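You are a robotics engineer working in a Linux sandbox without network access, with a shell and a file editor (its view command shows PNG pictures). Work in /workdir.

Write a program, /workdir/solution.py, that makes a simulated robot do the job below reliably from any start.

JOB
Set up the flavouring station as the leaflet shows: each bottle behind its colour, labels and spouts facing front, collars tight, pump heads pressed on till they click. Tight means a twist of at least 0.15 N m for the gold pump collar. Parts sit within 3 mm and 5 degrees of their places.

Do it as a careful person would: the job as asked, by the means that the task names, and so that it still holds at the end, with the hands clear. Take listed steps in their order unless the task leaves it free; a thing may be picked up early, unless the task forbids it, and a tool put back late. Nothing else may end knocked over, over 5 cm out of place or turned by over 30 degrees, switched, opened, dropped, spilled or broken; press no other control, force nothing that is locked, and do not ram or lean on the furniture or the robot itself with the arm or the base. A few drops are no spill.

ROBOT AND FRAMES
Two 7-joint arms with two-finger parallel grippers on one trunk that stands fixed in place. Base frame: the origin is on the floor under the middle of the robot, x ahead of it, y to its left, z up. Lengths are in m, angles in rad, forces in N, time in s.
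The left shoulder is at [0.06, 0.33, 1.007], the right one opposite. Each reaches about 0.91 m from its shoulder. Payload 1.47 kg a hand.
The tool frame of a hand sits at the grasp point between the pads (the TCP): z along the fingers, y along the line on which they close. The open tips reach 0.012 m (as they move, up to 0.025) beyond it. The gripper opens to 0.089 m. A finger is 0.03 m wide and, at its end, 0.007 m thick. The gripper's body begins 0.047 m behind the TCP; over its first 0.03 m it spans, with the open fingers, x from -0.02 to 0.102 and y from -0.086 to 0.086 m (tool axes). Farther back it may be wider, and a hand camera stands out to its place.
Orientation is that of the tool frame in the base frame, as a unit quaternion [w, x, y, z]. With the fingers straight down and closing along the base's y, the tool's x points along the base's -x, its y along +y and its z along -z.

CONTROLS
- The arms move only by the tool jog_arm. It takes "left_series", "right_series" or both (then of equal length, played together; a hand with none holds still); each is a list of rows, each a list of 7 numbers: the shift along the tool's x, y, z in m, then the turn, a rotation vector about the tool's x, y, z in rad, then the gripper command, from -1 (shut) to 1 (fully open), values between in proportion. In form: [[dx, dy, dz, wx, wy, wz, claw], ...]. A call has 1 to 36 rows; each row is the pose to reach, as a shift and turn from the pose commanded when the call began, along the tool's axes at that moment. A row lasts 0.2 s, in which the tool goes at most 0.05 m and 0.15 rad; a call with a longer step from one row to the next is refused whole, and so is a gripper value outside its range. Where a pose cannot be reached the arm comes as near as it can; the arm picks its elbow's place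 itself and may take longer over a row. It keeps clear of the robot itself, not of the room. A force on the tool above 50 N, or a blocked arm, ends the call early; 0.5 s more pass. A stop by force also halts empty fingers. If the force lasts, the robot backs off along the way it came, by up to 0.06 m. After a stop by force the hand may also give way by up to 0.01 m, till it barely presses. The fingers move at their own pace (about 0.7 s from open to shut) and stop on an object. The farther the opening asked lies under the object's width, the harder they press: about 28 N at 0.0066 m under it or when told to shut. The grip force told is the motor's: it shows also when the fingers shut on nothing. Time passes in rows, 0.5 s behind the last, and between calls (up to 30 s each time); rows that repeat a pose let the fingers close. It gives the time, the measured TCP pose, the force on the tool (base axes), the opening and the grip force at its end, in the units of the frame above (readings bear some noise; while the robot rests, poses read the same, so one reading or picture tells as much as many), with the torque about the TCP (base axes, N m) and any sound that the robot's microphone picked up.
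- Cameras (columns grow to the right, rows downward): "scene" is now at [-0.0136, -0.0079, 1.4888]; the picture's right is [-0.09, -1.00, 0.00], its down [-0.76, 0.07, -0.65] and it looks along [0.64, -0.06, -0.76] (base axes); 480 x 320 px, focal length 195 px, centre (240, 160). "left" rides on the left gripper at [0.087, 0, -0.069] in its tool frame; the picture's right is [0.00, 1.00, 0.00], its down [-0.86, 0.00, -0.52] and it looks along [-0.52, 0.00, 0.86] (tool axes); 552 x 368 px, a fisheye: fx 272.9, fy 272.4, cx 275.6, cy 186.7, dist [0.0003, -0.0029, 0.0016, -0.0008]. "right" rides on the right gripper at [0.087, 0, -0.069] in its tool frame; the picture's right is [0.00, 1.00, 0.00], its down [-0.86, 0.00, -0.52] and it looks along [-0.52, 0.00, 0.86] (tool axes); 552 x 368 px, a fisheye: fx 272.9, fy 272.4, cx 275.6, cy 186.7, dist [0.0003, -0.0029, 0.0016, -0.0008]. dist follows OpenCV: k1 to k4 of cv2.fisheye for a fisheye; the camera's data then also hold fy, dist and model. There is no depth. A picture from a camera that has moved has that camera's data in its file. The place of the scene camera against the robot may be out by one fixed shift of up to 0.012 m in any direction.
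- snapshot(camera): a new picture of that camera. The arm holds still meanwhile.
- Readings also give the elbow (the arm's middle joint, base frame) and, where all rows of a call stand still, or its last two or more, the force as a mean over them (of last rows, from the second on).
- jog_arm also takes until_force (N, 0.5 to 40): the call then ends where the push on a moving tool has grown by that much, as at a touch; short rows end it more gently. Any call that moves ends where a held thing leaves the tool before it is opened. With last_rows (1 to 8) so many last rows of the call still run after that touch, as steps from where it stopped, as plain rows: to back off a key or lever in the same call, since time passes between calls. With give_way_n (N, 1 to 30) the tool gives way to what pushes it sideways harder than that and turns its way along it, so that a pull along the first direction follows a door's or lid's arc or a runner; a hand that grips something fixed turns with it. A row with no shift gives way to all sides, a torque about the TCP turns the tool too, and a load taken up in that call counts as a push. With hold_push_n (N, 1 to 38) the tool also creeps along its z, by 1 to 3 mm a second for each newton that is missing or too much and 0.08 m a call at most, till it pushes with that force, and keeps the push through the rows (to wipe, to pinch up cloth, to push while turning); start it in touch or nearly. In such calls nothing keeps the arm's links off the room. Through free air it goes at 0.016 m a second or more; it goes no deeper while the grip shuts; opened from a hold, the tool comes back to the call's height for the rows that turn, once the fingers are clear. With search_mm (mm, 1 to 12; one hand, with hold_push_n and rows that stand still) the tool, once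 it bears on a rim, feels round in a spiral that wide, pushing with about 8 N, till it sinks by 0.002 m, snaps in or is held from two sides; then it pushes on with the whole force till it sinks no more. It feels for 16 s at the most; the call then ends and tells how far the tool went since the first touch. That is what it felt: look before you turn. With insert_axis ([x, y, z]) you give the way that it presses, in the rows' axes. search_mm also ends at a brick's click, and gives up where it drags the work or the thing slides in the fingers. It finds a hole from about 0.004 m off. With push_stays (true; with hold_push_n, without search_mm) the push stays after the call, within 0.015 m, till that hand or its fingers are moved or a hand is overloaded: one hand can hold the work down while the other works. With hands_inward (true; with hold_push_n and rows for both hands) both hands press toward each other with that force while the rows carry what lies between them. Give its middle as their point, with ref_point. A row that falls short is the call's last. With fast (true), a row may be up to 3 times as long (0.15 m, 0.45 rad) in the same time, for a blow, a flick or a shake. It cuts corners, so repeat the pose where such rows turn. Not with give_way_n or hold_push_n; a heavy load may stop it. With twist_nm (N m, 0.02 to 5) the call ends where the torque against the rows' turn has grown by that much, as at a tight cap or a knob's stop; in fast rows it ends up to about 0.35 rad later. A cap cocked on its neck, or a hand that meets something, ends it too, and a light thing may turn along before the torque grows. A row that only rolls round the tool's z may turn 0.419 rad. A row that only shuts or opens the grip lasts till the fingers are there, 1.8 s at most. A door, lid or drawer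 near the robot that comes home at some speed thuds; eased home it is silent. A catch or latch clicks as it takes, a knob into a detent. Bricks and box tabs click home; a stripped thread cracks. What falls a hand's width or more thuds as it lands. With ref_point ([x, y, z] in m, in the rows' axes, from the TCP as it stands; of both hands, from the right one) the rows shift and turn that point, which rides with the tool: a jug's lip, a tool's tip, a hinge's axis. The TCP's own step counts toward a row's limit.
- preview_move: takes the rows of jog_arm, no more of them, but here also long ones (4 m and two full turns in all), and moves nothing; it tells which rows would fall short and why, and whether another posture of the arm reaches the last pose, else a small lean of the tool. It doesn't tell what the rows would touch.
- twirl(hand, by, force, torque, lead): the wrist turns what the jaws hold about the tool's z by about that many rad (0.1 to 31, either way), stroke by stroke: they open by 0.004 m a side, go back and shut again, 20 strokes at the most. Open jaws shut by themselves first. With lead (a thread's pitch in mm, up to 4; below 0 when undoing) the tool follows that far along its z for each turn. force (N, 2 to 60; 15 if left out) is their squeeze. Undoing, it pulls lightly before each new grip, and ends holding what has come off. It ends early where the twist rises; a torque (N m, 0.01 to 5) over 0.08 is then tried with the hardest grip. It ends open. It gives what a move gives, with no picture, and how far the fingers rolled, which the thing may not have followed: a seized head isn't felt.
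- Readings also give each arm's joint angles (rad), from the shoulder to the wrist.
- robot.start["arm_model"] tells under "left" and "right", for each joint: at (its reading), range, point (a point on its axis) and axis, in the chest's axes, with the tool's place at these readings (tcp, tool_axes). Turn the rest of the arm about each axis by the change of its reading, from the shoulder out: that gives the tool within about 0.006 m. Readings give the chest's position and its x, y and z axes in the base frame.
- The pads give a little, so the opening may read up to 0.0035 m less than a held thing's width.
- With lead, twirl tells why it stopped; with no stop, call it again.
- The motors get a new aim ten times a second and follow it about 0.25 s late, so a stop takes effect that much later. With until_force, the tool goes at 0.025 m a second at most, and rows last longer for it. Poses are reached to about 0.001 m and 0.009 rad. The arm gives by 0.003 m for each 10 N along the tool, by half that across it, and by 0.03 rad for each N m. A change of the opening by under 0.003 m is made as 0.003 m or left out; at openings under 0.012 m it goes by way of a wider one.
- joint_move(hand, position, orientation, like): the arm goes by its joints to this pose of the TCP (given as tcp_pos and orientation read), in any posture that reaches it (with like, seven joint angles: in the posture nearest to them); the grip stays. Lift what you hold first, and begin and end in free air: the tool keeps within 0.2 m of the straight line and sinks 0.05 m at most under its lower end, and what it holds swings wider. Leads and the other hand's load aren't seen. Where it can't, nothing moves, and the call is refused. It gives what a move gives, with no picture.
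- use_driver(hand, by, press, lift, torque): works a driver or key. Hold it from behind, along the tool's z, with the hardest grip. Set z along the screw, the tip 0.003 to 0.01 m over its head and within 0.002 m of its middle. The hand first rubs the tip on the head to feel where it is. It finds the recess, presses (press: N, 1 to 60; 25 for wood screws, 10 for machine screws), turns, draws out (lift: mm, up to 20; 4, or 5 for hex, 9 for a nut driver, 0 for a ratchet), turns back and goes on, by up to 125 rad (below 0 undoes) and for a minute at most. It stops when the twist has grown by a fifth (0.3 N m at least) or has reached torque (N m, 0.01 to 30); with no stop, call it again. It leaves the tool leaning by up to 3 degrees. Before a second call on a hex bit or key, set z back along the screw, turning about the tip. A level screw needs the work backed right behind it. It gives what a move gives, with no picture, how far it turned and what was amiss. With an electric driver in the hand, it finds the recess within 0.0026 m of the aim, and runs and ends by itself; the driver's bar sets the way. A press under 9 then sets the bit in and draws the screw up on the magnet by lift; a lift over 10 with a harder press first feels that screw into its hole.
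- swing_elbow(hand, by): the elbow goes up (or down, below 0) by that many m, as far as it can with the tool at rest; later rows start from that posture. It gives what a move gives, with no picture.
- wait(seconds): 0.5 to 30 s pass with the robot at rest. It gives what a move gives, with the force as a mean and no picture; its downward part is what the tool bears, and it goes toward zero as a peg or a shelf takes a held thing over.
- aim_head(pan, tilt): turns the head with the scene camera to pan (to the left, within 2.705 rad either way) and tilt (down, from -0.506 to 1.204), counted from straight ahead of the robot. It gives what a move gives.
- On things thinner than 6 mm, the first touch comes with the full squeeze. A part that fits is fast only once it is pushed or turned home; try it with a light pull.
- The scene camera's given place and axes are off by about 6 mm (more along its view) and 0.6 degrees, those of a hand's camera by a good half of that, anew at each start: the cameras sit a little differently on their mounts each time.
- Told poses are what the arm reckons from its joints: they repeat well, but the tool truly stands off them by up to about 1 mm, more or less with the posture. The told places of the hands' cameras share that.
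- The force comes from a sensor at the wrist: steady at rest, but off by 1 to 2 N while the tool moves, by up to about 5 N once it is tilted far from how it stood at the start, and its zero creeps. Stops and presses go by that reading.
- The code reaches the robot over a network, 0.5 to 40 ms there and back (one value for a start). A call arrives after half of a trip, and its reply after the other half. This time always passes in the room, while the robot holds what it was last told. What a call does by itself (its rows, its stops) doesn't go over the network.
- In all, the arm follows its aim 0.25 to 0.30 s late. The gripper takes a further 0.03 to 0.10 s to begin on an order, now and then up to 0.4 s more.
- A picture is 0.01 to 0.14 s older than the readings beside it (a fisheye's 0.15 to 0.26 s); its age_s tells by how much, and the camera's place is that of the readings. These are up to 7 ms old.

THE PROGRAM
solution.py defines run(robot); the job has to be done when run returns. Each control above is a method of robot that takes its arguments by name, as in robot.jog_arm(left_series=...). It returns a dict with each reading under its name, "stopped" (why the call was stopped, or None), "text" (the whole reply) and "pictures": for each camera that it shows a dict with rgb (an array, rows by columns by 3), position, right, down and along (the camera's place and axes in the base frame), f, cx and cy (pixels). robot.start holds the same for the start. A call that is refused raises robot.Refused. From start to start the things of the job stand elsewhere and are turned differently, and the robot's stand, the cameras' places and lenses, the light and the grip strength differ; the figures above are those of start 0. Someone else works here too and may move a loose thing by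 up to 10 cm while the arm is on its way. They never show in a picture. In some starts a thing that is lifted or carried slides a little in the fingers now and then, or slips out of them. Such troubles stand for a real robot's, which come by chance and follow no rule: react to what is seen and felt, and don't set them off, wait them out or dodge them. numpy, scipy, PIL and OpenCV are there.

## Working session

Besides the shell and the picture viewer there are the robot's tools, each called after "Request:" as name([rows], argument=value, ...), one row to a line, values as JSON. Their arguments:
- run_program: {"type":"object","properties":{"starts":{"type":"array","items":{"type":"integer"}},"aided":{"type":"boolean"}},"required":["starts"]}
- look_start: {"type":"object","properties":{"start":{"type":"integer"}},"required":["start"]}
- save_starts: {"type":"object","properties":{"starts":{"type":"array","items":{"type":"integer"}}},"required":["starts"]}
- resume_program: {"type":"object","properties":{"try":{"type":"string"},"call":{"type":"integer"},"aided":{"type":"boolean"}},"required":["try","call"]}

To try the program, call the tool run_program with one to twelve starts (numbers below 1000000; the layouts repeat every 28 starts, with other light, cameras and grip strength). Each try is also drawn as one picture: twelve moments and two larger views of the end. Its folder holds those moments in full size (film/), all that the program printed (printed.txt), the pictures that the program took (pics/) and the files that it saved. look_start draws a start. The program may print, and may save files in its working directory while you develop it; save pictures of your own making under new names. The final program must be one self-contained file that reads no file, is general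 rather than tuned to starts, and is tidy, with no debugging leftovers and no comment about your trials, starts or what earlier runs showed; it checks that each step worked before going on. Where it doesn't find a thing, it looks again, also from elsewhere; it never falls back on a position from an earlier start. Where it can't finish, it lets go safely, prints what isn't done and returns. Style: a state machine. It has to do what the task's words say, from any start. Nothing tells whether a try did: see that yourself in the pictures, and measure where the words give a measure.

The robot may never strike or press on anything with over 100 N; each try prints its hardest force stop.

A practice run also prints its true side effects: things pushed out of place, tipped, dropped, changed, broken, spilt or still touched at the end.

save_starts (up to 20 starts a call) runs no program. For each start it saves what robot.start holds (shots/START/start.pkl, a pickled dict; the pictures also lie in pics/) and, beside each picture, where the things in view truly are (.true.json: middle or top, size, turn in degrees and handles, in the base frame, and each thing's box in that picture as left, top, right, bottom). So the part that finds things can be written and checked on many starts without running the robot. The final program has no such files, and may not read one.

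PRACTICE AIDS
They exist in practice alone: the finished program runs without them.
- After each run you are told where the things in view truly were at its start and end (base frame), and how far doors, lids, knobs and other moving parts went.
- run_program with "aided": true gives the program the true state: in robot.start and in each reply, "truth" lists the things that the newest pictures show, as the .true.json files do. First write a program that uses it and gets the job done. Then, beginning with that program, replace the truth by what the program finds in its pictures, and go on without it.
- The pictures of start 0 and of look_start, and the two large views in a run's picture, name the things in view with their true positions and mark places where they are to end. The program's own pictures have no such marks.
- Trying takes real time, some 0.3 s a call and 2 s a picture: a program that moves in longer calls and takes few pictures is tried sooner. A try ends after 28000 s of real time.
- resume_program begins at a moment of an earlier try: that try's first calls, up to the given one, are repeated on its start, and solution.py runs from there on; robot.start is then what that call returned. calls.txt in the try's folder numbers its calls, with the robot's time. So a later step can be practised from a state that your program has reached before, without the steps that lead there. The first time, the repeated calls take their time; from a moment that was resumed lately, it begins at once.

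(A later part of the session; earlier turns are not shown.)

```bash
cd /workdir && cat hooks.py mock.py mk.sh build.sh lg.sh an1.py
```

```text
# ======== development hooks (not part of the final program)
import pickle as _pk, time as _tm, traceback as _tb
np.set_printoptions(precision=1, suppress=True, linewidth=220)
_LOG = open('log.txt', 'w'); _PICS = []; _ST = {'state': '', 'truth': [], 'clock': 0, 'n': 0}
_print = print
def _log(*a): _print(*a, file=_LOG, flush=True)
def print(*a): _print('%.0f' % _ST['clock'], *a); _log('!!', *a)
class _Proxy:
    def __init__(s, r): s._r = r; s.start = r.start; s.Refused = r.Refused
    def __getattr__(s, k):
        def call(**kw):
            r = getattr(s._r, k)(**kw); _ST['n'] += 1; _ST['clock'] = r.get('clock', _ST['clock'])
            if k == 'snapshot':
                _ST['truth'] = r.get('truth') or []; S = _ST['S']; arm = S.arms[kw['camera'] == 'right']
                p = dict(r['pictures'][kw['camera']]); p.update(tag=_ST['state'], cam=kw['camera'], truth=r.get('truth'), tcp=arm.tool[:3, 3], R=arm.tool[:3, :3], opening=arm.opening,
                    told=arm.mount_told, mount=arm.mount, stand=S.stand, in_hand=S.in_hand, done=[STEPS.index(d) for d in S.done], loose=[(q.kind.name, q.frame) for q in S.loose], part=S.part and (S.part.kind.name, S.part.frame))
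                p['rgb'] = cv2.imencode('.png', p['rgb'])[1]; _PICS.append(p); _log('  #%d pic %d' % (_ST['n'], len(_PICS) - 1))
            else:
                h = kw.get('hand') or ('left' if 'left_series' in kw else 'right')
                _log('  #%d %.1f %s %s n=%d %s' % (_ST['n'], _ST['clock'], k[:4], h[0], len(kw.get(h + '_series', [])), {a: b for a, b in kw.items() if a in ('until_force', 'twist_nm', 'hold_push_n', 'search_mm')} or ''),
                     np.array(r[h + '_tcp_pos']) * 1e3, 'F', np.array(r[h + '_wrist_force']), 'T %.2f %.2f %.2f' % tuple(r[h + '_ft_torque']), 'op %.1f' % (r[h + '_opening'] * 1e3), 'J', np.array(r[h + '_joint angles']), (r['stopped'] or '')[:14] if 'changed by as much' in (r['stopped'] or '') else (r['stopped'] or '')[:250], r.get('heard') or '', *['%s=%s' % (a, str(b)[:200]) for a, b in r.items() if not a.startswith(('left_', 'right_', 'chest', 'head pan')) and a not in ('clock', 'stopped', 'text', 'pictures', 'truth', 'heard')])
            return r
        return call
_NAMES = {'drip pan': 'drip pan', 'grate': 'grate', 'orange bottle': 'caramel', 'green bottle': 'mint', 'red bottle': 'cherry', 'blue bottle': 'blueberry', 'pump': 'tube', 'collar': 'collar', 'head': 'head', 'stand': 'syrup stand'}
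def _cmp(name, solids, F):
    P = carry(F, np.vstack([s.points for s in solids])); L = np.vstack([s.points for s in solids]); c = carry(F, (L.min(0) + L.max(0)) / 2)
    T = [t for t in _ST['truth'] if _NAMES[name] in t['name']]
    if not T: return '-'
    t = min(T, key=lambda t: np.linalg.norm(c - t['centre']))
    return '%s dyaw %.1f tilt %.1f/%s' % ((c - t['centre']) * 1e3, (heading(F) / DEG - t['yaw'] - 90 + 180) % 360 - 180, lean(F) / DEG, t['tilt'])
def _wrap(name):
    f = getattr(Station, name)
    def g(s, *a):
        old = _ST['state']; _ST['state'] = name; t = _tm.process_time()
        if not a: _log(name.upper(), s.step and (s.step[0].name, s.step[1]))
        if name == 'see_hold': h0 = s.in_hand; _log('  hold0', _cmp(s.part.kind.name, s.part.kind.solids, a[0].tool @ h0))
        try: r = f(s, *a)
        finally: _ST['state'] = old
        if name in ('calibrate', 'see_stand'): _log('  stand', _cmp('stand', STAND, s.stand), *([np.r_[unscrew(q.mount_error)[:3] * 1e3, unscrew(q.mount_error)[3:] / DEG] for q in s.arms] if not a else []))
        if name == 'see_hold' or name == 'see_stand' and not s.part.kind.held:
            if s.in_hand is not None: _log('  hold', _cmp(s.part.kind.name, s.part.kind.solids, a[0].tool @ s.in_hand))
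        if name == 'see_target': _log('  target', (s.target - s.seat(s.step))[:3, 3] * 1e3, _cmp('pump', PUMP.solids, shifted(s.seat((PUMP, s.step[1])), (s.target - s.seat(s.step))[:3, 3])) if s.step[0] in (COLLAR, HEAD) else '')
        if name == 'locate': _log('  part', s.part.kind.name, _cmp(s.part.kind.name, s.part.kind.solids, s.part.frame), s.arm.name, 'tilt %.0f yaw %.0f' % (np.arccos(-s.grip[2, 2]) / DEG, np.arctan2(*ahead(s.grip)[1::-1]) / DEG))
        if name == 'close_in': _log('  seen', (s.seen - s.part.frame)[:3, 3] * 1e3, _cmp(s.part.kind.name, s.part.kind.solids, s.part.frame))
        if name == 'grasp' and s.holding: s.arm.snapshot(); _log('  lifted', _cmp(s.part.kind.name, s.part.kind.solids, s.held))
        if name == 'tighten': _log('  turned %.0f' % (s.part.turned / DEG))
        if name in ('insert', 'tuck'): _log('  height %.1f' % (s.height() * 1e3))
        if name == 'verify' and s.done: _u = unscrew(inverse(s.seat(s.done[-1])) @ s.seen); _log('  placed', s.done[-1][0].name, _cmp(s.done[-1][0].name, s.done[-1][0].solids, s.seat(s.done[-1])), 'seen', _u[:3] * 1e3, _u[3:] / DEG)
        if _tm.process_time() - t > 3: _log('  cpu', name, round(_tm.process_time() - t, 1))
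        return r
    g.__name__ = name; setattr(Station, name, g)
for _n in 'find_stand calibrate choose locate close_in grasp bring tuck regrip insert tighten press release finish see_stand see_hold see_target verify recover inspect give_up'.split():
    if hasattr(Station, _n): _wrap(_n)
_fit = fit
def fit(view, solids, *a, **k):
    r = _fit(view, solids, *a, **k)
    if _ST['state'] in ('see_stand', 'see_hold', 'see_target', 'locate', 'close_in', 'verify', 'inspect'): _log('  share %.2f' % r[0])
    return r
def run(robot):
    S = _ST['S'] = Station(_Proxy(robot))
    try: S.run()
    except Exception: _log(_tb.format_exc()); _print(_tb.format_exc()[-600:])
    finally: _pk.dump(_PICS, open('pics.pkl', 'wb')); _print('done', len(S.done), 'of', len(STEPS), 'clock', _ST['clock'])
# kinematic dry run: no pictures, truth stands in for vision
from dev import *
import sys,time
class Robot:
    class Refused(Exception): pass
    def __init__(s,st):
        s.start=pickle.load(open('shots/%d/start.pkl'%st,'rb')); s.r={k:v for k,v in s.start.items()}; s.r['stopped']=None
        s.ch={h:Chain(s.start['arm_model'][h],s.start['chest position']) for h in('left','right')}
        s.q={h:np.array(s.start[h+'_joint angles']) for h in s.ch}; s.cmd={h:s.ch[h].forward(s.q[h])[0] for h in s.ch}
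        s.n=s.hops=0; s.warn=[]; s.S=None; s.elb=0
    def out(s,h):
        T=s.ch[h].forward(s.q[h])[0]; x,y,z,w=Rotation.from_matrix(T[:3,:3]).as_quat(); s.n+=1
        s.r.update({h+'_tcp_pos':T[:3,3],h+'_orientation':[w,x,y,z],h+'_joint angles':s.q[h]})
        q=s.q[h]; s.elb=max(s.elb,(1 if h=='left' else -1)*np.sin(q[0])*np.sin(q[1])*.293)
        if np.abs(q[:6:2]).max()>2 and s.S.layout is not None or abs(q[6])>2.97: s.w('limit %s'%q)
        return dict(s.r)
    def w(s,t): s.warn.append('%s %s %s'%(s.S.step and title(s.S.step),s.S.state,t))
    def joint_move(s,hand,position,orientation,like):
        w,x,y,z=orientation; G=pose(position,Rotation.from_quat([x,y,z,w]).as_matrix()); c=s.ch[hand]; like=np.array(like)
        if distance(c.forward(like)[0],G)>.002: s.w('unreach %s'%G[:3,3])
        if like[3]<.42 or like[3]>2.92: s.w('J4 %s %s'%(G[:3,3],like))
        A=c.forward(s.q[hand])[0]; F=[c.forward(s.q[hand]+t*(like-s.q[hand]))[0] for t in(.25,.5,.75)]
        dev=max(distance(a,b) for a,b in zip(F,between(A,G,(.25,.5,.75))))
        if dev>.012 and s.S.layout is not None: s.w('dev %.0f %s %s'%(dev*1e3,s.q[hand],like))
        s.q[hand]=like; s.cmd[hand]=G; s.hops+=1; s.r['stopped']=None; return s.out(hand)
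    def jog_arm(s,**k):
        h='left' if 'left_series' in k else 'right'; c=s.ch[h]; C=s.cmd[h]; q0=s.q[h]; prev=np.eye(4); s.r['stopped']=None; s.r['heard']=''
        for row in k[h+'_series']:
            d=unscrew(inverse(prev)@screw(np.array(row[:6]))); prev=screw(np.array(row[:6]))
            if np.linalg.norm(d[:3])>.05 or np.linalg.norm(d[3:])>.15: s.w('long row')
            G=C@prev; q=s.q[h]
            for _ in range(8):
                T,J=c.forward(q); e=np.r_[G[:3,3]-T[:3,3],unscrew(G@inverse(T))[3:]]
                q=q+J.T@np.linalg.solve(J@J.T+1e-5*np.eye(6),e)
            if np.abs(q-s.q[h]).max()>.35: s.w('race %.2f %s'%(np.abs(q-s.q[h]).max(),q))
            s.q[h]=q
        s.cmd[h]=G; op=(row[6]+1)/2*FULL_OPENING; S=s.S
        s.r[h+'_opening']=op if op>0 else S.part.kind.width*MM
        s.r[h+'_ft_torque']=[0,0,0]
        if S.state=='press': s.r['heard']='snap'
        if 'twist_nm' in k and S.part.turned>1000*DEG: s.r['stopped']='twist'; s.r[h+'_ft_torque']=[0,0,.3]
        return s.out(h)
class M(Station):
    def run(s):
        state=s.find_stand
        while state: s.state=state.__name__; state=state()
    def search_stand(s,v,c): return 1,s.true_stand
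    def calibrate(s):
        for arm in s.arms:
            s.take_arm(arm)
            for a in (-32,0,32): arm.glide(arm.facing(carry(s.stand,(-.02,0,.02)),.3,a*DEG))
        s.layout=s.stand
        for kinds in ([PUMP],list(BOTTLES.values())): s.survey(s.zone(kinds[0].zone),kinds)
        return s.choose
    def spot(s,v,kind,c,r): s.loose+=[p for p in s.all if p.kind is kind]
    def recognise(s,v,k,f,r,o): return 1,f
    def see_stand(s,v): return True
    def see_hold(s,v): pass
    tl=[]
    def grasp(s):
        s.tl=s.tl+[s.arm.name[0]+'%.0f'%(tilt_of(s.grip)/DEG)+('/%.0f'%(s.stroke/DEG) if s.part.mounted else '')]
        return Station.grasp(s)
_h=Chain.way
def way(c,a,g):
    p=_h(c,a,g)
    if len(p)>9: r.w('fallback %d %s %s'%(len(p),a,p[-1]))
    return p
Chain.way=way
S.fit=lambda v,so,f,*a,**k:(1,f)
Arm.view=lambda s,p=None:None
for st in map(int,sys.argv[1:]):
    T=truth(st); g=lambda n:sorted([t for t in T if n in t['name']],key=lambda t:-t['centre'][1])
    loose=[Part(PAN,tpose(g('drip pan')[0])),Part(GRATE,tpose(g('grate')[0]))]
    for c,n in zip(POCKETS,('caramel','mint','cherry','blueberry')): loose.append(Part(BOTTLES[c],tpose(g(n)[0])))
    loose+=[Part(PUMP,tpose(t)) for t in g('tube')]+[Part(COLLAR,tpose(t)) for t in g('collar')]+[Part(HEAD,shifted(tpose(t),(-.0455,0,0))) for t in g('collar')]
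    for q in loose:
        if abs(heading(q.frame))>2: q.frame=q.frame@pose(axes=turn(z=np.pi))
    r=Robot(st); m=r.S=M(r); m.all=loose; m.true_stand=tpose(g('syrup stand')[0]); t0=time.time()
    try: m.run()
    except Trouble as e: r.w('TROUBLE %s'%e)
    print(st,m.true_stand[:2,3],'done',len(m.done),'calls',r.n,'hops',r.hops,'elbow out %.2f'%r.elb,' '.join(m.tl)); [print('   '+w,flush=True) for w in r.warn[:4]]
#!/bin/sh
cd /workdir && ./build.sh && cat sol.py hooks.py > solution.py && python3 -c "import solution"
#!/bin/sh
cd /workdir && cat src/p[0-9]*.py > ${1:-sol.py}
#!/bin/sh
# lg.sh run from-pattern nlines
sed -E "s/(left|right) joints allow[^]]*\]//; s/stopped in row [0-9]+ \((left|right) hand\)=.*//; s/ +/ /g; s/'//g" runs/$1/log.txt | awk -v p="$2" -v k="${4:-1}" '$0~p{c++} c>=k' | head -${3:-40} | cut -c1-${W:-200}
import re,sys,glob,numpy as np
np.set_printoptions(precision=1,suppress=True,linewidth=200)
def vec(l): return np.array(re.search(r'\[([^\]]*)\]',l).group(1).split(),float)
D={}
for f in sum((sorted(glob.glob('runs/%s_*/log.txt'%a)) for a in sys.argv[1:]),[]):
    st=None
    for l in open(f):
        m=re.match(r"([A-Z_]+) \('([a-z ]+)'",l)
        if m: st=m.group(1); kind=m.group(2).split()[-1]; continue
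        if '[' not in l: continue
        w=l.split()[0]
        if w=='part': arm=l.split()[-5]
        if w in('part','stand','hold0','hold','seen','lifted','target','placed') and st:
            v=vec(l)
            if w=='target':
                if l.count('[')<2: continue
                v=vec(l[l.index(']')+1:])
            if np.abs(v).max()<8: D.setdefault((kind,st,w),[]).append(v)
for k,v in D.items():
    print('%-28s n=%2d'%(' '.join(k),len(v)),'med',np.median(v,0),'sd',np.std(v,0))
```

```bash
cd /workdir && cat dev.py; ls; ls runs runs/015* | head -60
```

```text
from tools import *
import sol as S
from sol import *
np.set_printoptions(precision=2,suppress=True,linewidth=200)
def campose(p): return pose(p['position'],Rotation.from_matrix(np.array([p[k] for k in('right','down','along')]).T).as_matrix())
def told(P,h):
    L=[inverse(pose(p['tcp'],p['R']))@campose(p) for p in P if p['cam']==h]
    return L[0]@screw(np.mean([unscrew(inverse(L[0])@l) for l in L],0))
def view(p,T,M=None): return View(p,T,T if M is None else M,p['opening'])
def tpose(t):
    return pose([*t['centre'][:2],t['foot_top_z'][0]],turn(z=(t['yaw']+90)*DEG))
def find_t(P,name):
    out={}
    for p in P:
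        for t in p['truth'] or []:
            if name in t['name']: out[tuple(t['centre'])]=t
    return list(out.values())
def draw(v,items,f=3,roi=None,gamma=0.8,reach=2):
    im=up(np.ascontiguousarray(v.rgb[:,:,::-1]),f); im=(255*(im/255.)**gamma).astype(np.uint8)
    allp=[]
    for solids,frame,others in items:
        o=Outline(v,solids,frame,others); off,c=o.measure(v,reach); allp.append(o.pixels)
        for q,n,d,cc in zip(o.pixels,o.normals,off,c):
            a=((q+.5)*f-.5); col=(0,255,0) if cc>.5 and abs(d)<.5 else (0,255,255) if cc>.5 and abs(d)<1 else (0,0,255)
            cv2.circle(im,tuple((a*16).astype(int)),16,col,-1,cv2.LINE_AA,4)
    if roi=='auto':
        q=np.vstack(allp)
        if len(q):
            a=np.maximum(q.min(0)-15,0).astype(int); b=(q.max(0)+15).astype(int); im=im[a[1]*f:b[1]*f,a[0]*f:b[0]*f]
    elif roi: im=im[roi[1]*f:roi[3]*f,roi[0]*f:roi[2]*f]
    return im
from scipy.spatial import cKDTree
def bundle(sights,makers,dims,dsig,groups,reaches=(5,4,3,2,2,2)):
    """sights: (view,makerkey,arg,[group keys],place(*xs),others(*xs)); makers[key](dims,arg)->solids; groups: key->sigma array"""
    dims=dict(dims); names=list(dsig); idx={}; n=len(names)
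    for k,s in groups.items(): idx[k]=np.arange(n,n+len(s)); n+=len(s)
    sig=np.r_[[dsig[k] for k in names],np.concatenate([np.array(s,float) for s in groups.values()])]
    x=np.zeros(n); d0=dict(dims)
    for reach in reaches:
        cur={**d0,**{k:d0[k]+x[i]*sig[i] for i,k in enumerate(names)}}
        cache={}; rows=[]
        for v,mk,arg,gs,place,others in sights:
            if (mk,arg) not in cache:
                base=makers[mk](cur,arg); pert=[]
                P0=np.vstack([s.points for s in base]); T0=0
                for k in names:
                    sh=makers[mk]({**cur,k:cur[k]+0.1},arg); D=[]
                    for a,b in zip(base,sh):
                        dd=np.zeros_like(a.points)
                        if True:
                            _,j=cKDTree(np.c_[b.points,0.01*np.abs(b.marks[1])]).query(np.c_[a.points,0.01*np.abs(a.marks[1])])
                            dd=b.points[j]-a.points; dd-=(dd*b.marks[1][j]).sum(1)[:,None]*b.marks[1][j]; dd[np.linalg.norm(dd,axis=1)>0.0003]=0
                        D.append(dd/0.1)
                    pert.append(np.vstack(D))
                cache[mk,arg]=base,cKDTree(P0),pert
            base,tree,pert=cache[mk,arg]
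            xs=lambda x:[x[idx[g]]*sig[idx[g]] for g in gs]
            F=place(*xs(x)); o=Outline(v,base,F,others(*xs(x)))
            if len(o.points)<5: continue
            off,c=o.measure(v,reach); j=tree.query(o.points)[1]
            f=lambda F,P:((v.pixels(carry(F,P))-o.pixels)*o.normals).sum(1)
            cols=[];J=[]
            for i,k in enumerate(names): cols.append(i); J.append(f(F,o.points+pert[i][j]*0.01)/0.01*sig[i])
            for g in gs:
                for i in idx[g]:
                    y=x.copy(); y[i]+=0.01; cols.append(i); J.append(f(place(*xs(y)),o.points)/0.01)
            rows.append((np.array(cols),np.array(J).T,-off,c*min(1,40/len(c))/.09,mk))
        x0=x.copy()
        for scale in (reach,reach/2,reach/4,reach/4):
            H=np.eye(n); g=np.zeros(n); st={}
            for cols,J,r,w,mk in rows:
                e=r+J@(x-x0)[cols]; ww=w/(1+(e/scale)**2)**2
                H[np.ix_(cols,cols)]+=J.T@(ww[:,None]*J); g[cols]+=J.T@(ww*(J@x0[cols]-r)); st.setdefault(mk,[]).append(np.abs(e[w>0]))
            x=np.linalg.solve(H,g)
    sd=np.sqrt(np.diag(np.linalg.inv(H)))*sig
    print({k:'%.2f±%.2f'%(d0[k]+x[i]*sig[i],sd[i]) for i,k in enumerate(names)})
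    print({k:(round(np.median(np.concatenate(e)),2),round((np.concatenate(e)<1).mean(),2)) for k,e in st.items()})
    return {**d0,**{k:d0[k]+x[i]*sig[i] for i,k in enumerate(names)}},{k:x[i]*sig[i] for k,i in idx.items()}
def loadrun(name):
    P=pickle.load(open(f'runs/{name}/pics.pkl','rb'))
    for p in P: p['rgb']=cv2.imdecode(p['rgb'],1)
    return P
def pview(p): return View(p,p['told'],p['mount'],round(p['opening'],4))
KINDS={k.name:k for k in [PAN,GRATE,PUMP,COLLAR,HEAD,*BOTTLES.values()]}
def show(name,idx,out='v/a.png',n=2,f=1.5):
    P=loadrun(name); cv2.imwrite(out,grid([up(bgr(P[i]),f) for i in idx],n))
an1.py
build.sh
dev.py
exp1.py
exp2.py
hooks.py
lg.sh
lib0.py
lib1.py
log.txt
m2.py
mk.sh
mock.py
pics
runs
shots
sol.py
solution.py
src
start0
t1.py
t10.py
t11.py
t12.py
t13.py
t14.py
t15.py
t16.py
t17.py
t18.py
t19.py
t2.py
t3.py
t4.py
t5.py
t6.py
t7.py
t8.py
t9.py
tools.py
v
runs:
002_start1
004_start0
005_start0
006_start0
007_start0
008_start0
009_start0
010_start0
010_start10
010_start14
010_start3
010_start5
010_start7
011_start0
011_start12
011_start7
012_start0
013_start0
013_start12
013_start3
013_start7
014_start0
015_start0
015_start12
015_start29
015_start3
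015_start43
015_start47
015_start53
015_start7

runs/015_start0:
calls.txt
film
film.png
log.txt
pics
pics.pkl
printed.txt
solution.py

runs/015_start12:
calls.txt
film
film.png
log.txt
pics
pics.pkl
printed.txt
solution.py

runs/015_start29:
calls.txt
film
film.png
log.txt
pics
pics.pkl
printed.txt
```

View /workdir/runs/015_start0/film.png

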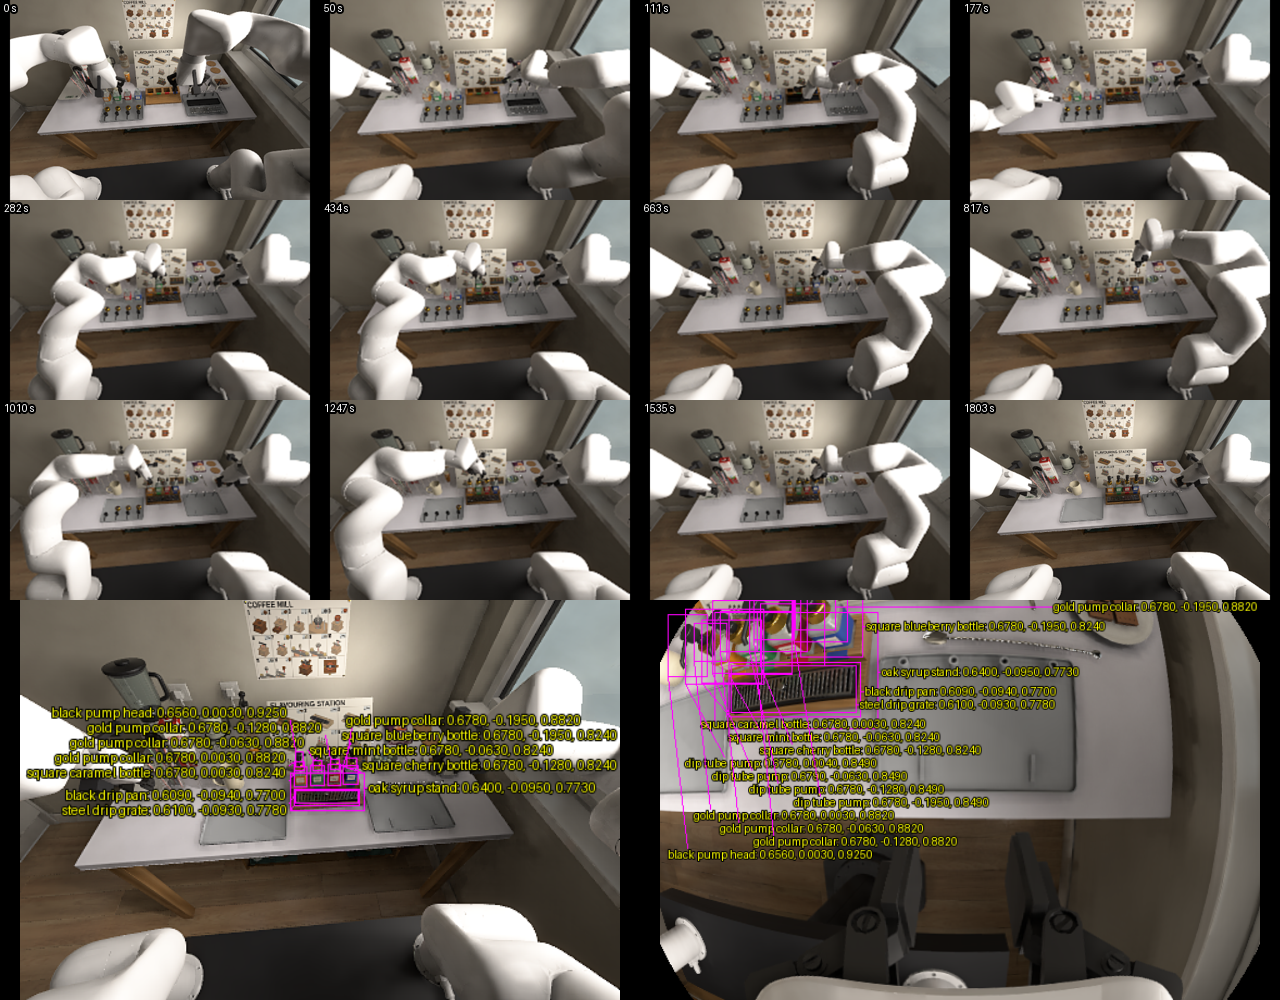

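```bash
cd /workdir && cat t16.py; python3 an1.py 015; W=170 ./lg.sh 015_start0 'LOCATE' 75
```

```text
from dev import *
def hold(v,kind,in_hand,reaches=(6,4,3,2)):
    pinch=carry(in_hand,np.multiply(kind.pinch,MM))
    def moved(x): return pose(pinch)@screw([x[0],x[4],x[1],0,x[2],0])@pose(-pinch)@in_hand@pose(axes=turn(z=x[3]))
    C=inverse(v.camera)@v.tool
    x,sh=refine([(v,kind.held or kind.solids,lambda x:C@moved(x),[])],[2*MM,2*MM,3*DEG,(3 if kind.yaws and kind is not PAN else .01)*DEG,.4*MM],reaches)
    return sh[0],moved(x),np.r_[x[0]*1e3,x[1]*1e3,x[4]*1e3,x[2:4]/DEG]
R={}
for s in (0,29,43,3,47):
    P=loadrun('015_start%d'%s)
    for i,p in enumerate(P[:-1]):
        if p['tag']=='' and p['in_hand'] is not None and P[i+1]['tag']=='bring':
            k=KINDS[p['part'][0]]
            a,H,x0=hold(pview(p),k,p['in_hand']); b,H2,x=hold(pview(P[i+1]),k,H)
            C=inverse(pview(P[i+1]).camera)@pview(P[i+1]).tool; s0=refine([(pview(P[i+1]),k.held or k.solids,lambda x:C@H@screw(x),[])],[.2*MM]*3+[.1*DEG]*3,(2,))[1][0]; key=carry(H2,[0,0,0])-carry(H,[0,0,0]); key=p["in_hand"][:3,:3].T@key
            R.setdefault(k.name.split()[-1],[]).append((s,i,round(a,2),round(b,2),round(s0,2),x.round(1),(key*1e3).round(1)))
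for k,v in R.items():
    print(k)
    for r in [r for r in v if r[3]-r[4]>0.05 or np.abs(r[-1]).max()>1.2]: print('  ',*r)
pan CALIBRATE stand          n= 8 med [ 0.5 -0.1  0.2] sd [0.5 0.5 0.5]
pan LOCATE part              n=13 med [-0.2  1.6  0.2] sd [0.2 1.1 1.1]
pan CLOSE_IN seen            n=11 med [-0.2 -1.4  0.3] sd [1.1 1.2 0.9]
pan GRASP lifted             n=11 med [-0.3  1.6  0.2] sd [0.3 1.4 1.2]
pan BRING stand              n=11 med [ 1.  -0.5  0.3] sd [0.6 1.  0.7]
pan BRING hold0              n=11 med [0.2 1.7 0.9] sd [0.5 1.4 1.6]
pan BRING hold               n=11 med [0.2 1.6 0.7] sd [0.5 2.1 0.9]
pan VERIFY stand             n= 7 med [ 1.6 -0.7  0.2] sd [0.7 0.5 0.2]
pan VERIFY placed            n= 7 med [ 0.3  0.3 -0.3] sd [0.4 1.2 1. ]
grate LOCATE part            n= 8 med [-0.3 -0.6  0.4] sd [0.4 0.6 0.7]
grate CLOSE_IN seen          n= 8 med [-1.5 -0.3  0.6] sd [1.4 0.6 0.6]
grate GRASP lifted           n= 8 med [-0.6 -0.5 -0.2] sd [1.2 0.4 0.9]
grate BRING stand            n= 8 med [ 0.2 -0.2 -0.2] sd [0.5 0.9 0.2]
grate BRING hold0            n= 8 med [-0.5 -0.8  0.2] sd [1.5 0.3 0.9]
grate BRING hold             n= 8 med [-0.8 -0.9  1.4] sd [1.1 0.8 1. ]
grate VERIFY stand           n= 8 med [ 1.4 -0.7 -0.2] sd [0.9 0.5 0.2]
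grate VERIFY placed          n= 6 med [-0.3 -2.   2.4] sd [1.1 0.7 0.3]
bottle LOCATE part           n=39 med [-0.8  0.2  0.1] sd [0.4 0.6 0.4]
bottle CLOSE_IN seen         n=25 med [1.  0.2 0.1] sd [0.4 0.7 0.1]
bottle GRASP lifted          n=24 med [-0.8  0.2 -0.1] sd [0.5 0.6 0.5]
bottle BRING stand           n=24 med [0.2 0.2 0. ] sd [0.6 0.5 0.3]
bottle BRING hold            n=24 med [-0.7  0.5  0. ] sd [0.5 0.7 0.5]
bottle VERIFY stand          n=19 med [0.  0.5 0.2] sd [0.8 1.  0.3]
bottle VERIFY placed         n=19 med [0.  0.5 0.1] sd [0.9 1.1 0.3]
pump LOCATE part             n=12 med [-0.4 -0.4  0.1] sd [0.7 0.5 0.3]
pump CLOSE_IN seen           n=12 med [ 0.1 -0.1  0. ] sd [0.6 0.3 0.2]
pump GRASP lifted            n=12 med [-0.5 -0.2  0.1] sd [0.9 0.7 0.5]
pump BRING stand             n=16 med [0.2 1.4 0.2] sd [1.4 2.  0.2]
pump BRING hold              n=16 med [ 0.1 -0.5 -0.1] sd [0.8 0.7 0.5]
pump VERIFY stand            n=12 med [-0.4 -0.5  0.2] sd [0.7 0.8 0.2]
pump VERIFY placed           n=12 med [-0.7 -0.4  0.1] sd [0.6 1.1 0.2]
collar LOCATE part           n=24 med [-0.2  0.1  0.8] sd [0.5 0.7 0.4]
collar CLOSE_IN seen         n=24 med [0.6 0.5 0.2] sd [0.7 0.7 0.3]
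collar GRASP lifted          n=12 med [-0.6  0.2  0.2] sd [0.5 0.5 0.4]
collar BRING stand           n=12 med [ 0.8 -1.9  0.2] sd [1.  1.3 0.2]
collar BRING hold            n=12 med [-0.2  0.6  0.2] sd [0.5 0.7 0.4]
collar VERIFY stand          n=12 med [-0.4 -0.3  0.2] sd [0.7 0.6 0.2]
collar VERIFY placed         n=12 med [-0.4 -0.6  0.6] sd [0.7 0.5 0.2]
head LOCATE part             n= 4 med [-0.9  0.2  0.2] sd [0.1 0.2 0.2]
head CLOSE_IN seen           n=12 med [0.2 0.3 0.1] sd [0.5 0.6 0.3]
head GRASP lifted            n= 4 med [-0.6  0.3 -0.1] sd [0.2 0.6 0.3]
head BRING stand             n=13 med [ 0.5 -0.4  0.2] sd [0.8 1.5 0.2]
head BRING hold              n= 3 med [-0.4  0.6  0.2] sd [0.3 0.5 0.3]
head VERIFY stand            n=12 med [0.4 0.8 0.2] sd [0.9 0.6 0.2]
head VERIFY placed           n= 4 med [ 0.5  1.6 -0.9] sd [1.4 0.2 0.2]
head BRING target            n= 4 med [0.  0.  7.7] sd [0.5 0.7 0. ]
LOCATE (drip pan, None)
 #49 79.5 join r n=0 [ 524.1 -412.8 971.8] F [-0.4 0.2 0.2] T -0.01 -0.04 -0.03 op 88.8 J [-0.2 -0.2 -0. 2.4 0.3 0.6 -0.7] 
 #50 81.0 join r n=0 [ 526.9 -429.6 960.3] F [-0.1 0.2 -0.1] T -0.01 -0.01 -0.02 op 88.8 J [-0.3 -0.1 -0.1 2.2 0.4 0.8 -1.3] 
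 #51 82.6 join r n=0 [ 531.2 -462.3 936.9] F [-0.2 0.1 0.2] T -0.02 -0.02 -0.01 op 88.8 J [-0.5 0.2 0.1 1.9 0.3 1.2 -2.1] 
 #52 83.5 join r n=0 [ 531.4 -462.5 919.5] F [-0.2 0.1 0.5] T -0.04 -0.03 -0.01 op 88.8 J [-0.5 0.2 0.1 1.9 0.3 1.2 -2.1] 
 #53 84.5 jog_ r n=2 [ 531.3 -462.6 919.7] F [-0.4 -0.1 0.2] T 0.01 -0.05 -0.01 op 88.8 J [-0.5 0.2 0.1 1.9 0.3 1.2 -2.1] 
 #54 pic 10
 share 0.96
 part drip pan [-0.3 1.5 0.2] dyaw -0.0 tilt 0.0/0 right tilt 20 yaw 90
CLOSE_IN (drip pan, None)
 #55 86.6 join r n=0 [ 529.8 -401.6 811. ] F [-0.2 -0.4 0.1] T 0.05 -0.03 -0.01 op 88.8 J [-0.5 0.3 0.2 2.1 0.4 0.8 -2.1] 
 #56 pic 11
 share 1.00
 seen [-0.2 -2.5 1.2] [-0.3 1.5 0.2] dyaw -0.0 tilt 0.0/0
GRASP (drip pan, None)
 #57 87.9 jog_ r n=3 [ 529.6 -401.6 806.3] F [-0.2 0. 0.3] T -0.01 -0.02 0.00 op 17.7 J [-0.5 0.3 0.2 2.1 0.4 0.8 -2.1] 
 #58 89.5 jog_ r n=5 {until_force: 6} [ 530.2 -401.7 790.4] F [-0.5 -0.2 0.4] T 0.01 -0.07 -0.02 op 17.7 J [-0.4 0.4 0.2 2.1 0.4 0.8 -2.1] 
 #59 90.6 jog_ r n=2 [ 530. -401.7 790.3] F [-0.7 0.1 0.5] T -0.02 -0.08 -0.02 op 2.8 J [-0.4 0.4 0.2 2.1 0.4 0.8 -2.1] 
 #60 92.4 jog_ r n=5 [ 530.4 -401.7 815.3] F [-0.1 -0.2 -0.6] T 0.02 0.00 -0.01 op 2.8 J [-0.5 0.3 0.2 2.1 0.4 0.8 -2.1] 
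 #61 pic 12
 lifted [-0.2 1.5 0.2] dyaw 0.1 tilt 0.1/0
BRING (drip pan, None)
 #62 94.1 join r n=0 [ 530.1 -401.1 828.9] F [-0.5 -0.2 -0.5] T 0.03 -0.06 -0.03 op 2.8 J [-0.5 0.3 0.2 2.1 0.4 0.9 -2.1] 
 #63 95.2 join r n=0 [ 519.5 -249.8 828.1] F [ 0.3 -0.4 -0.7] T 0.06 0.05 0.03 op 2.8 J [-0.2 0.2 0.2 2.2 0.5 0.7 -1.9] 
 #64 97.2 join r n=0 [508.9 -99.2 828. ] F [-0.5 -0.1 -0.4] T 0.00 -0.05 -0.02 op 2.8 J [ 0.2 0.3 0.2 2.2 0.5 0.6 -1.6] 
 #65 98.8 join r n=0 [509.2 -98.6 824.6] F [-0.2 -0.1 -0.8] T 0.03 -0.02 0.00 op 2.8 J [ 0.2 0.3 0.2 2.2 0.5 0.6 -1.6] 
 #66 pic 13
 share 0.94
 stand [ 0.5 -0.4 0.3] dyaw -0.0 tilt 0.0/0
 hold0 [-0.7 1.6 0.9] dyaw 0.1 tilt 0.3/1
 share 0.99
 hold [-0.8 0.7 0.7] dyaw 0.4 tilt 0.5/1
 target [0. 0. 0.] 
TUCK (drip pan, None)
 #67 101.5 jog_ r n=10 [586.7 -98.5 819. ] F [-0.3 0.2 -0.6] T -0.05 -0.04 -0.01 op 2.8 J [ 0.2 0.5 0.2 1.8 0.3 0.9 -1.5] 
 #68 105.0 jog_ r n=15 {until_force: 10} [586.7 -97. 807.9] F [-0.2 -0.5 -0.3] T 0.04 -0.03 -0.01 op 2.8 J [ 0.1 0.6 0.2 1.8 0.4 0.8 -1.5] 
 #69 109.0 jog_ r n=17 {until_force: 10} [584.3 -97. 801.3] F [-0.4 0. -0.5] T -0.01 -0.03 -0.01 op 3.2 J [ 0.1 0.5 0.2 1.9 0.4 0.6 -1.5] 
 #70 110.6 jog_ r n=5 {until_force: 4} [584. -96.6 798.5] F [-0.1 0. 2.3] T -0.02 -0.08 0.01 op 2.8 J [ 0.1 0.5 0.2 1.9 0.4 0.6 -1.5] 
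 height 0.0
RELEASE (drip pan, None)
 #71 111.8 jog_ r n=2 [584. -96.9 797.1] F [-0.3 0. 0.6] T -0.02 -0.05 -0.01 op 17.9 J [ 0.1 0.5 0.2 1.9 0.4 0.6 -1.5] 
 #72 113.4 jog_ r n=5 [583.8 -96.8 846.9] F [-0.3 0. 0.2] T -0.01 -0.04 -0.02 op 17.9 J [ 0.1 0.4 0.2 1.9 0.4 0.7 -1.5] 
VERIFY (drip pan, None)
 #73 114.5 join r n=0 [584.1 -97.3 949.5] F [-0.3 -0.1 0.1] T 0.01 -0.03 -0.01 op 17.9 J [ 0.1 0.3 0.2 1.8 0.3 1. -1.4] 
 #74 115.8 join r n=0 [ 540.1 -103.5 949.7] F [-0.3 0.2 0.2] T -0.03 -0.03 -0.01 op 17.9 J [ 0.2 0. 0.2 2.2 0.4 0.6 -0.9] 
 #75 117.6 join r n=0 [ 495.6 -109.9 949.4] F [-0.2 0.1 0. ] T 0.01 -0.04 -0.02 op 17.9 J [ 0.5 -0.2 0. 2.5 0. 0.4 -0. ] 
 #76 118.6 join r n=0 [ 496.6 -110.1 895.6] F [-0.4 0.1 -0.3] T -0.01 -0.07 -0.02 op 17.9 J [ 0.5 -0.1 0. 2.5 0. 0.2 -0. ] 
 #77 120.2 jog_ r n=2 [ 496.6 -110.2 895.6] F [-0.3 0.1 -0.2] T 0.00 -0.05 -0.02 op 88.8 J [ 0.5 -0.1 0. 2.5 0. 0.2 -0. ] 
 #78 pic 14
 share 0.91
 stand [ 0.9 -0.8 0.3] dyaw -0.1 tilt 0.0/0
 share 0.99
 placed drip pan [-0.4 -0.8 0.2] dyaw -0.1 tilt 0.0/0 seen [-0.5 0.8 0.4] [-0.6 0.3 -0.1]
CHOOSE (grate, None)
 #79 121.3 join r n=0 [ 496.4 -109.8 938.4] F [-0.3 0.2 -0.3] T -0.01 -0.07 -0.04 op 88.8 J [ 0.5 -0.1 0. 2.5 0. 0.3 -0. ] 
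 #80 123.2 join r n=0 [ 472.8 -238.5 961.1] F [-0.3 0.1 -0.4] T -0.01 -0.07 -0.02 op 88.8 J [ 0.2 -0.4 0. 2.6 0. 0.5 0. ] 
 #81 124.3 join r n=0 [ 449.7 -368.5 983.7] F [-0.1 0.4 -0.5] T -0.05 -0.03 -0.03 op 88.8 J [-0.1 -0.5 -0. 2.6 0. 0.7 -0. ] 
 #82 126.1 jog_ r n=2 [ 449.7 -369.6 983.9] F [-0.1 0.3 -0.1] T -0.05 -0.02 -0.03 op 88.8 J [-0.1 -0.5 -0. 2.6 -0. 0.7 -0. ] 
 #83 pic 15
 cpu choose 4.0
LOCATE (grate, None)
 #84 132.5 join r n=0 [ 424.8 -405.7 936.3] F [-0.2 0. -0.3] T 0.00 -0.03 -0.01 op 88.8 J [-0.1 -0.5 -0.1 2.7 0.1 0.6 -0.4] 
 #85 133.6 join r n=0 [ 425.5 -405.6 873.1] F [-0.3 0.3 -0.3] T -0.04 -0.06 -0.04 op 88.8 J [-0.1 -0.4 -0.2 2.8 0.1 0.3 -0.4] 
 #86 135.0 jog_ r n=2 [ 425.2 -405.7 872.4] F [-0.2 0.2 -0.4] T -0.03 -0.05 -0.02 op 33.6 J [-0.1 -0.4 -0.2 2.8 0.1 0.3 -0.4] 
 #87 pic 16
 share 0.88
 share 0.83
 share 0.85
 share 0.88
 share 0.86
 share 0.83
 part grate [-0.2 -0.6 0.4] dyaw -0.1 tilt 0.3/0 right tilt 15 yaw 5
CLOSE_IN (grate, None)
 #88 136.6 join r n=0 [ 475. -400.8 823.3] F [-0.2 0.1 -0.3] T -0.01 -0.04 -0.02 op 33.6 J [-0. -0. -0.1 2.6 0.2 0.3 -0.4] 
 #89 pic 17
```

```bash
cd /workdir && for r in 0 3 7 12 29 43 47 53; do echo "== $r"; grep -E "^(TUCK|INSERT)|height|^  hold|!!|placed (drip|grate)" runs/015_start$r/log.txt | awk '/bottle/{exit} {print}' | cut -c1-150; done; for k in bottle pump collar head; do echo $k; cat runs/015_start*/log.txt | grep -E "^INSERT|height" | grep -A1 $k | grep height | tr -d '\n' | sed 's/  height//g'; echo; done
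```

```text
== 0
  hold0 [-0.7  1.6  0.9] dyaw 0.1 tilt 0.3/1
  hold [-0.8  0.7  0.7] dyaw 0.4 tilt 0.5/1
TUCK ('drip pan', None)
  height 0.0
  placed drip pan [-0.4 -0.8  0.2] dyaw -0.1 tilt 0.0/0 seen [-0.5  0.8  0.4] [-0.6  0.3 -0.1]
  hold0 [-0.4 -0.5  0.2] dyaw -0.1 tilt 0.2/0
  hold [-1.3 -0.9  2.3] dyaw -0.0 tilt 0.8/0
TUCK ('grate', None)
  height -0.1
  placed grate [-1.3 -2.7  2.7] dyaw -0.0 tilt 0.0/0 seen [1.4 2.1 0.8] [ 0.3  0.1 -0. ]
  hold [-0.6  0.5  0.4] dyaw -0.1 tilt 0.2/0
== 3
  hold0 [-0.2  1.  -1.2] dyaw -0.1 tilt 0.1/0
  hold [-0.2 -1.6 -0.1] dyaw -0.2 tilt 0.1/0
TUCK ('drip pan', None)
  height 0.6
  placed drip pan [ 0.5 -1.9 -0.4] dyaw -0.2 tilt 0.0/0 seen [-1.9 -0.6 -0.4] [ 0.9  0.5 -0.1]
  hold0 [ 0.7 -1.  -1.6] dyaw 1.8 tilt 0.1/0
  hold [ 0.1 -1.3 -0.2] dyaw -0.3 tilt 0.8/0
TUCK ('grate', None)
  height -1.8
  placed grate [ 0.6 -2.5  2.1] dyaw -0.3 tilt 0.0/0 seen [0.5 0.9 0.3] [-0.1 -0.9  0. ]
  hold [-0.4  0.3  1. ] dyaw -3.2 tilt 0.1/1
== 7
!! close_in: the drip pan has been moved
!! locate: the drip pan is not where it was
!! close_in: the right hand was stopped: stopped (right hand): the force on the tool passed its limit at 61 N (the readings are from after the stop); 
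  hold0 [0.  5.9 1.5] dyaw 0.1 tilt 0.2/0
  hold [0.  6.2 1.7] dyaw 0.2 tilt 0.5/0
TUCK ('drip pan', None)
!! tuck: the drip pan catches 4 mm above its place
  hold0 [-0.6  3.3  1.8] dyaw 0.2 tilt 0.2/0
  hold [-0.5  3.   1.6] dyaw 0.0 tilt 0.3/0
TUCK ('drip pan', None)
!! tuck: the right hand does not reach its goal
  hold0 [0.4 1.9 2.9] dyaw -0.4 tilt 0.1/1
  hold [0.4 1.6 2.2] dyaw -0.5 tilt 0.3/1
TUCK ('drip pan', None)
!! tuck: the right hand does not reach its goal
  hold0 [0.2 2.  3. ] dyaw -0.4 tilt 0.1/0
  hold [0.2 1.7 2.1] dyaw -0.6 tilt 0.1/0
TUCK ('drip pan', None)
!! tuck: the right hand does not reach its goal
!! not done: drip pan
!! not done: grate
== 12
  hold0 [ 0.2  0.7 -0.2] dyaw -0.0 tilt 0.0/0
  hold [ 0.2 -0.9 -0.1] dyaw 0.1 tilt 0.2/0
TUCK ('drip pan', None)
  height 0.2
  placed drip pan [ 0.3  0.4 -0.3] dyaw -0.1 tilt 0.0/0 seen [-2.4 -0.8  0.3] [0.4 0.7 0. ]
  hold0 [-0.8 -0.6  0.1] dyaw 179.8 tilt 0.2/0
  hold [-2.2 -0.8  1.4] dyaw 179.4 tilt 0.2/0
TUCK ('grate', None)
  height 0.5
  placed grate [ 0.6 -1.5  2.2] dyaw 179.9 tilt 0.0/0 seen [ 1.2  1.9 -1.2] [-0.1 -0.4 -0.3]
  hold [-0.6  0.6 -0.5] dyaw 4.0 tilt 0.2/0
== 29
  hold0 [-0.4  2.1 -0.5] dyaw -0.1 tilt 0.1/0
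  hold [-0.4  2.   0.1] dyaw 0.0 tilt 0.3/0
TUCK ('drip pan', None)
  height 0.4
  placed drip pan [-0.2  0.3 -0.3] dyaw 0.1 tilt 0.0/0 seen [-1.7 -0.2 -0.6] [ 0.5  0.1 -0.5]
  hold0 [-1.7 -0.9 -0.3] dyaw 0.1 tilt 0.1/0
  hold [-0.4 -1.   1.3] dyaw 0.2 tilt 0.5/0
TUCK ('grate', None)
  height 0.4
!! verify: the grate does not sit in its place
!! locate: the grate is not where it was
  hold0 [ 2.3 -0.9  1.2] dyaw -1.0 tilt 0.2/3
  hold [-0.2  1.   0.9] dyaw 0.1 tilt 1.6/3
TUCK ('grate', None)
  height -1.7
!! verify: the grate does not sit in its place
  hold0 [-3.3 -0.6  1.3] dyaw 0.7 tilt 0.1/3
  hold [-3.5 -0.4 -0.9] dyaw -0.6 tilt 2.3/3
TUCK ('grate', None)
  height -1.4
  placed grate [-2.4 -1.1  2.2] dyaw -0.5 tilt 0.0/0 seen [ 2.4  0.7 -2. ] [ 0.1 -0.8  0. ]
  hold [-1.2  0.3 -0.6] dyaw -0.5 tilt 0.1/0
== 43
  hold0 [0.8 0.7 3.9] dyaw -0.9 tilt 0.0/2
  hold [ 0.7 -1.5 -0.5] dyaw -0.6 tilt 0.8/2
TUCK ('drip pan', None)
  height -0.7
  placed drip pan [ 0.9 -1.8  0.1] dyaw -0.4 tilt 0.0/0 seen [-0.4  1.2 -0.1] [-0.  -0.3  0.3]
  hold0 [-0.5 -1.5 -0.8] dyaw -0.4 tilt 0.2/0
  hold [-0.2 -2.   1.6] dyaw 0.0 tilt 0.9/0
TUCK ('grate', None)
  height 0.2
  placed grate [-0.4 -2.8  2.6] dyaw -0.3 tilt 0.0/0 seen [1.  1.3 1.3] [ 0.2 -0.9 -0. ]
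  hold [-0.3  0.5 -0.2] dyaw -0.3 tilt 0.1/0
== 47
  hold0 [ 0.6  1.7 -0. ] dyaw 0.3 tilt 0.2/0
  hold [0.6 1.6 0.6] dyaw 0.5 tilt 0.1/0
TUCK ('drip pan', None)
  height 0.6
  placed drip pan [0.7 0.4 0.2] dyaw 0.3 tilt 0.0/0 seen [-2.4  0.1  0.2] [ 0.4 -0.7  0.1]
  hold0 [-0.2 -0.5  0.4] dyaw 0.1 tilt 0.2/1
  hold [-1.2 -0.6  1.8] dyaw 0.5 tilt 1.1/1
TUCK ('grate', None)
  height -0.3
  placed grate [-0.2 -1.4  2.7] dyaw 0.3 tilt 0.0/0 seen [1.  0.4 0.6] [ 0.1 -0.4 -0. ]
  hold [-0.6  0.4 -0.1] dyaw -0.5 tilt 0.2/0
== 53
  hold0 [ 0.3  1.7 -0. ] dyaw 0.1 tilt 0.1/0
  hold [0.3 1.8 0.9] dyaw 0.1 tilt 0.1/0
TUCK ('drip pan', None)
  height 3.3
  placed drip pan [ 0.1  1.7 -2.9] dyaw -0.1 tilt 0.0/1 seen [-1.5 -2.2  2.8] [-0.2 -0.3 -0.1]
!! locate: it found no way there; nothing moved
!! locate: it found no way there; nothing moved
!! locate: it found no way there; nothing moved
!! locate: it found no way there; nothing moved
!! locate: it found no way there; nothing moved
!! close_in: the arm finds no straight way
!! locate: the arm finds no straight way
!! not done: grate
bottle
 0.4 2.8 0.2 0.1 0.1 -0.0 0.4 0.0 0.1 -0.2 8.8 0.1 -0.1 0.1 -0.0 0.2 0.9 0.2 -0.3 0.1
pump
 0.2 0.3 0.6 0.2 0.6 0.9 1.1 1.0 1.0 0.1 0.1 0.3
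collar
 -0.0 -0.5 -0.3 4.1 0.2 3.9 0.3 -0.3 0.3 4.4 0.1 -0.8
head
 0.6 0.8 1.2 1.7 1.6 0.9 0.5 1.7 0.8 2.1 1.8 1.0
```

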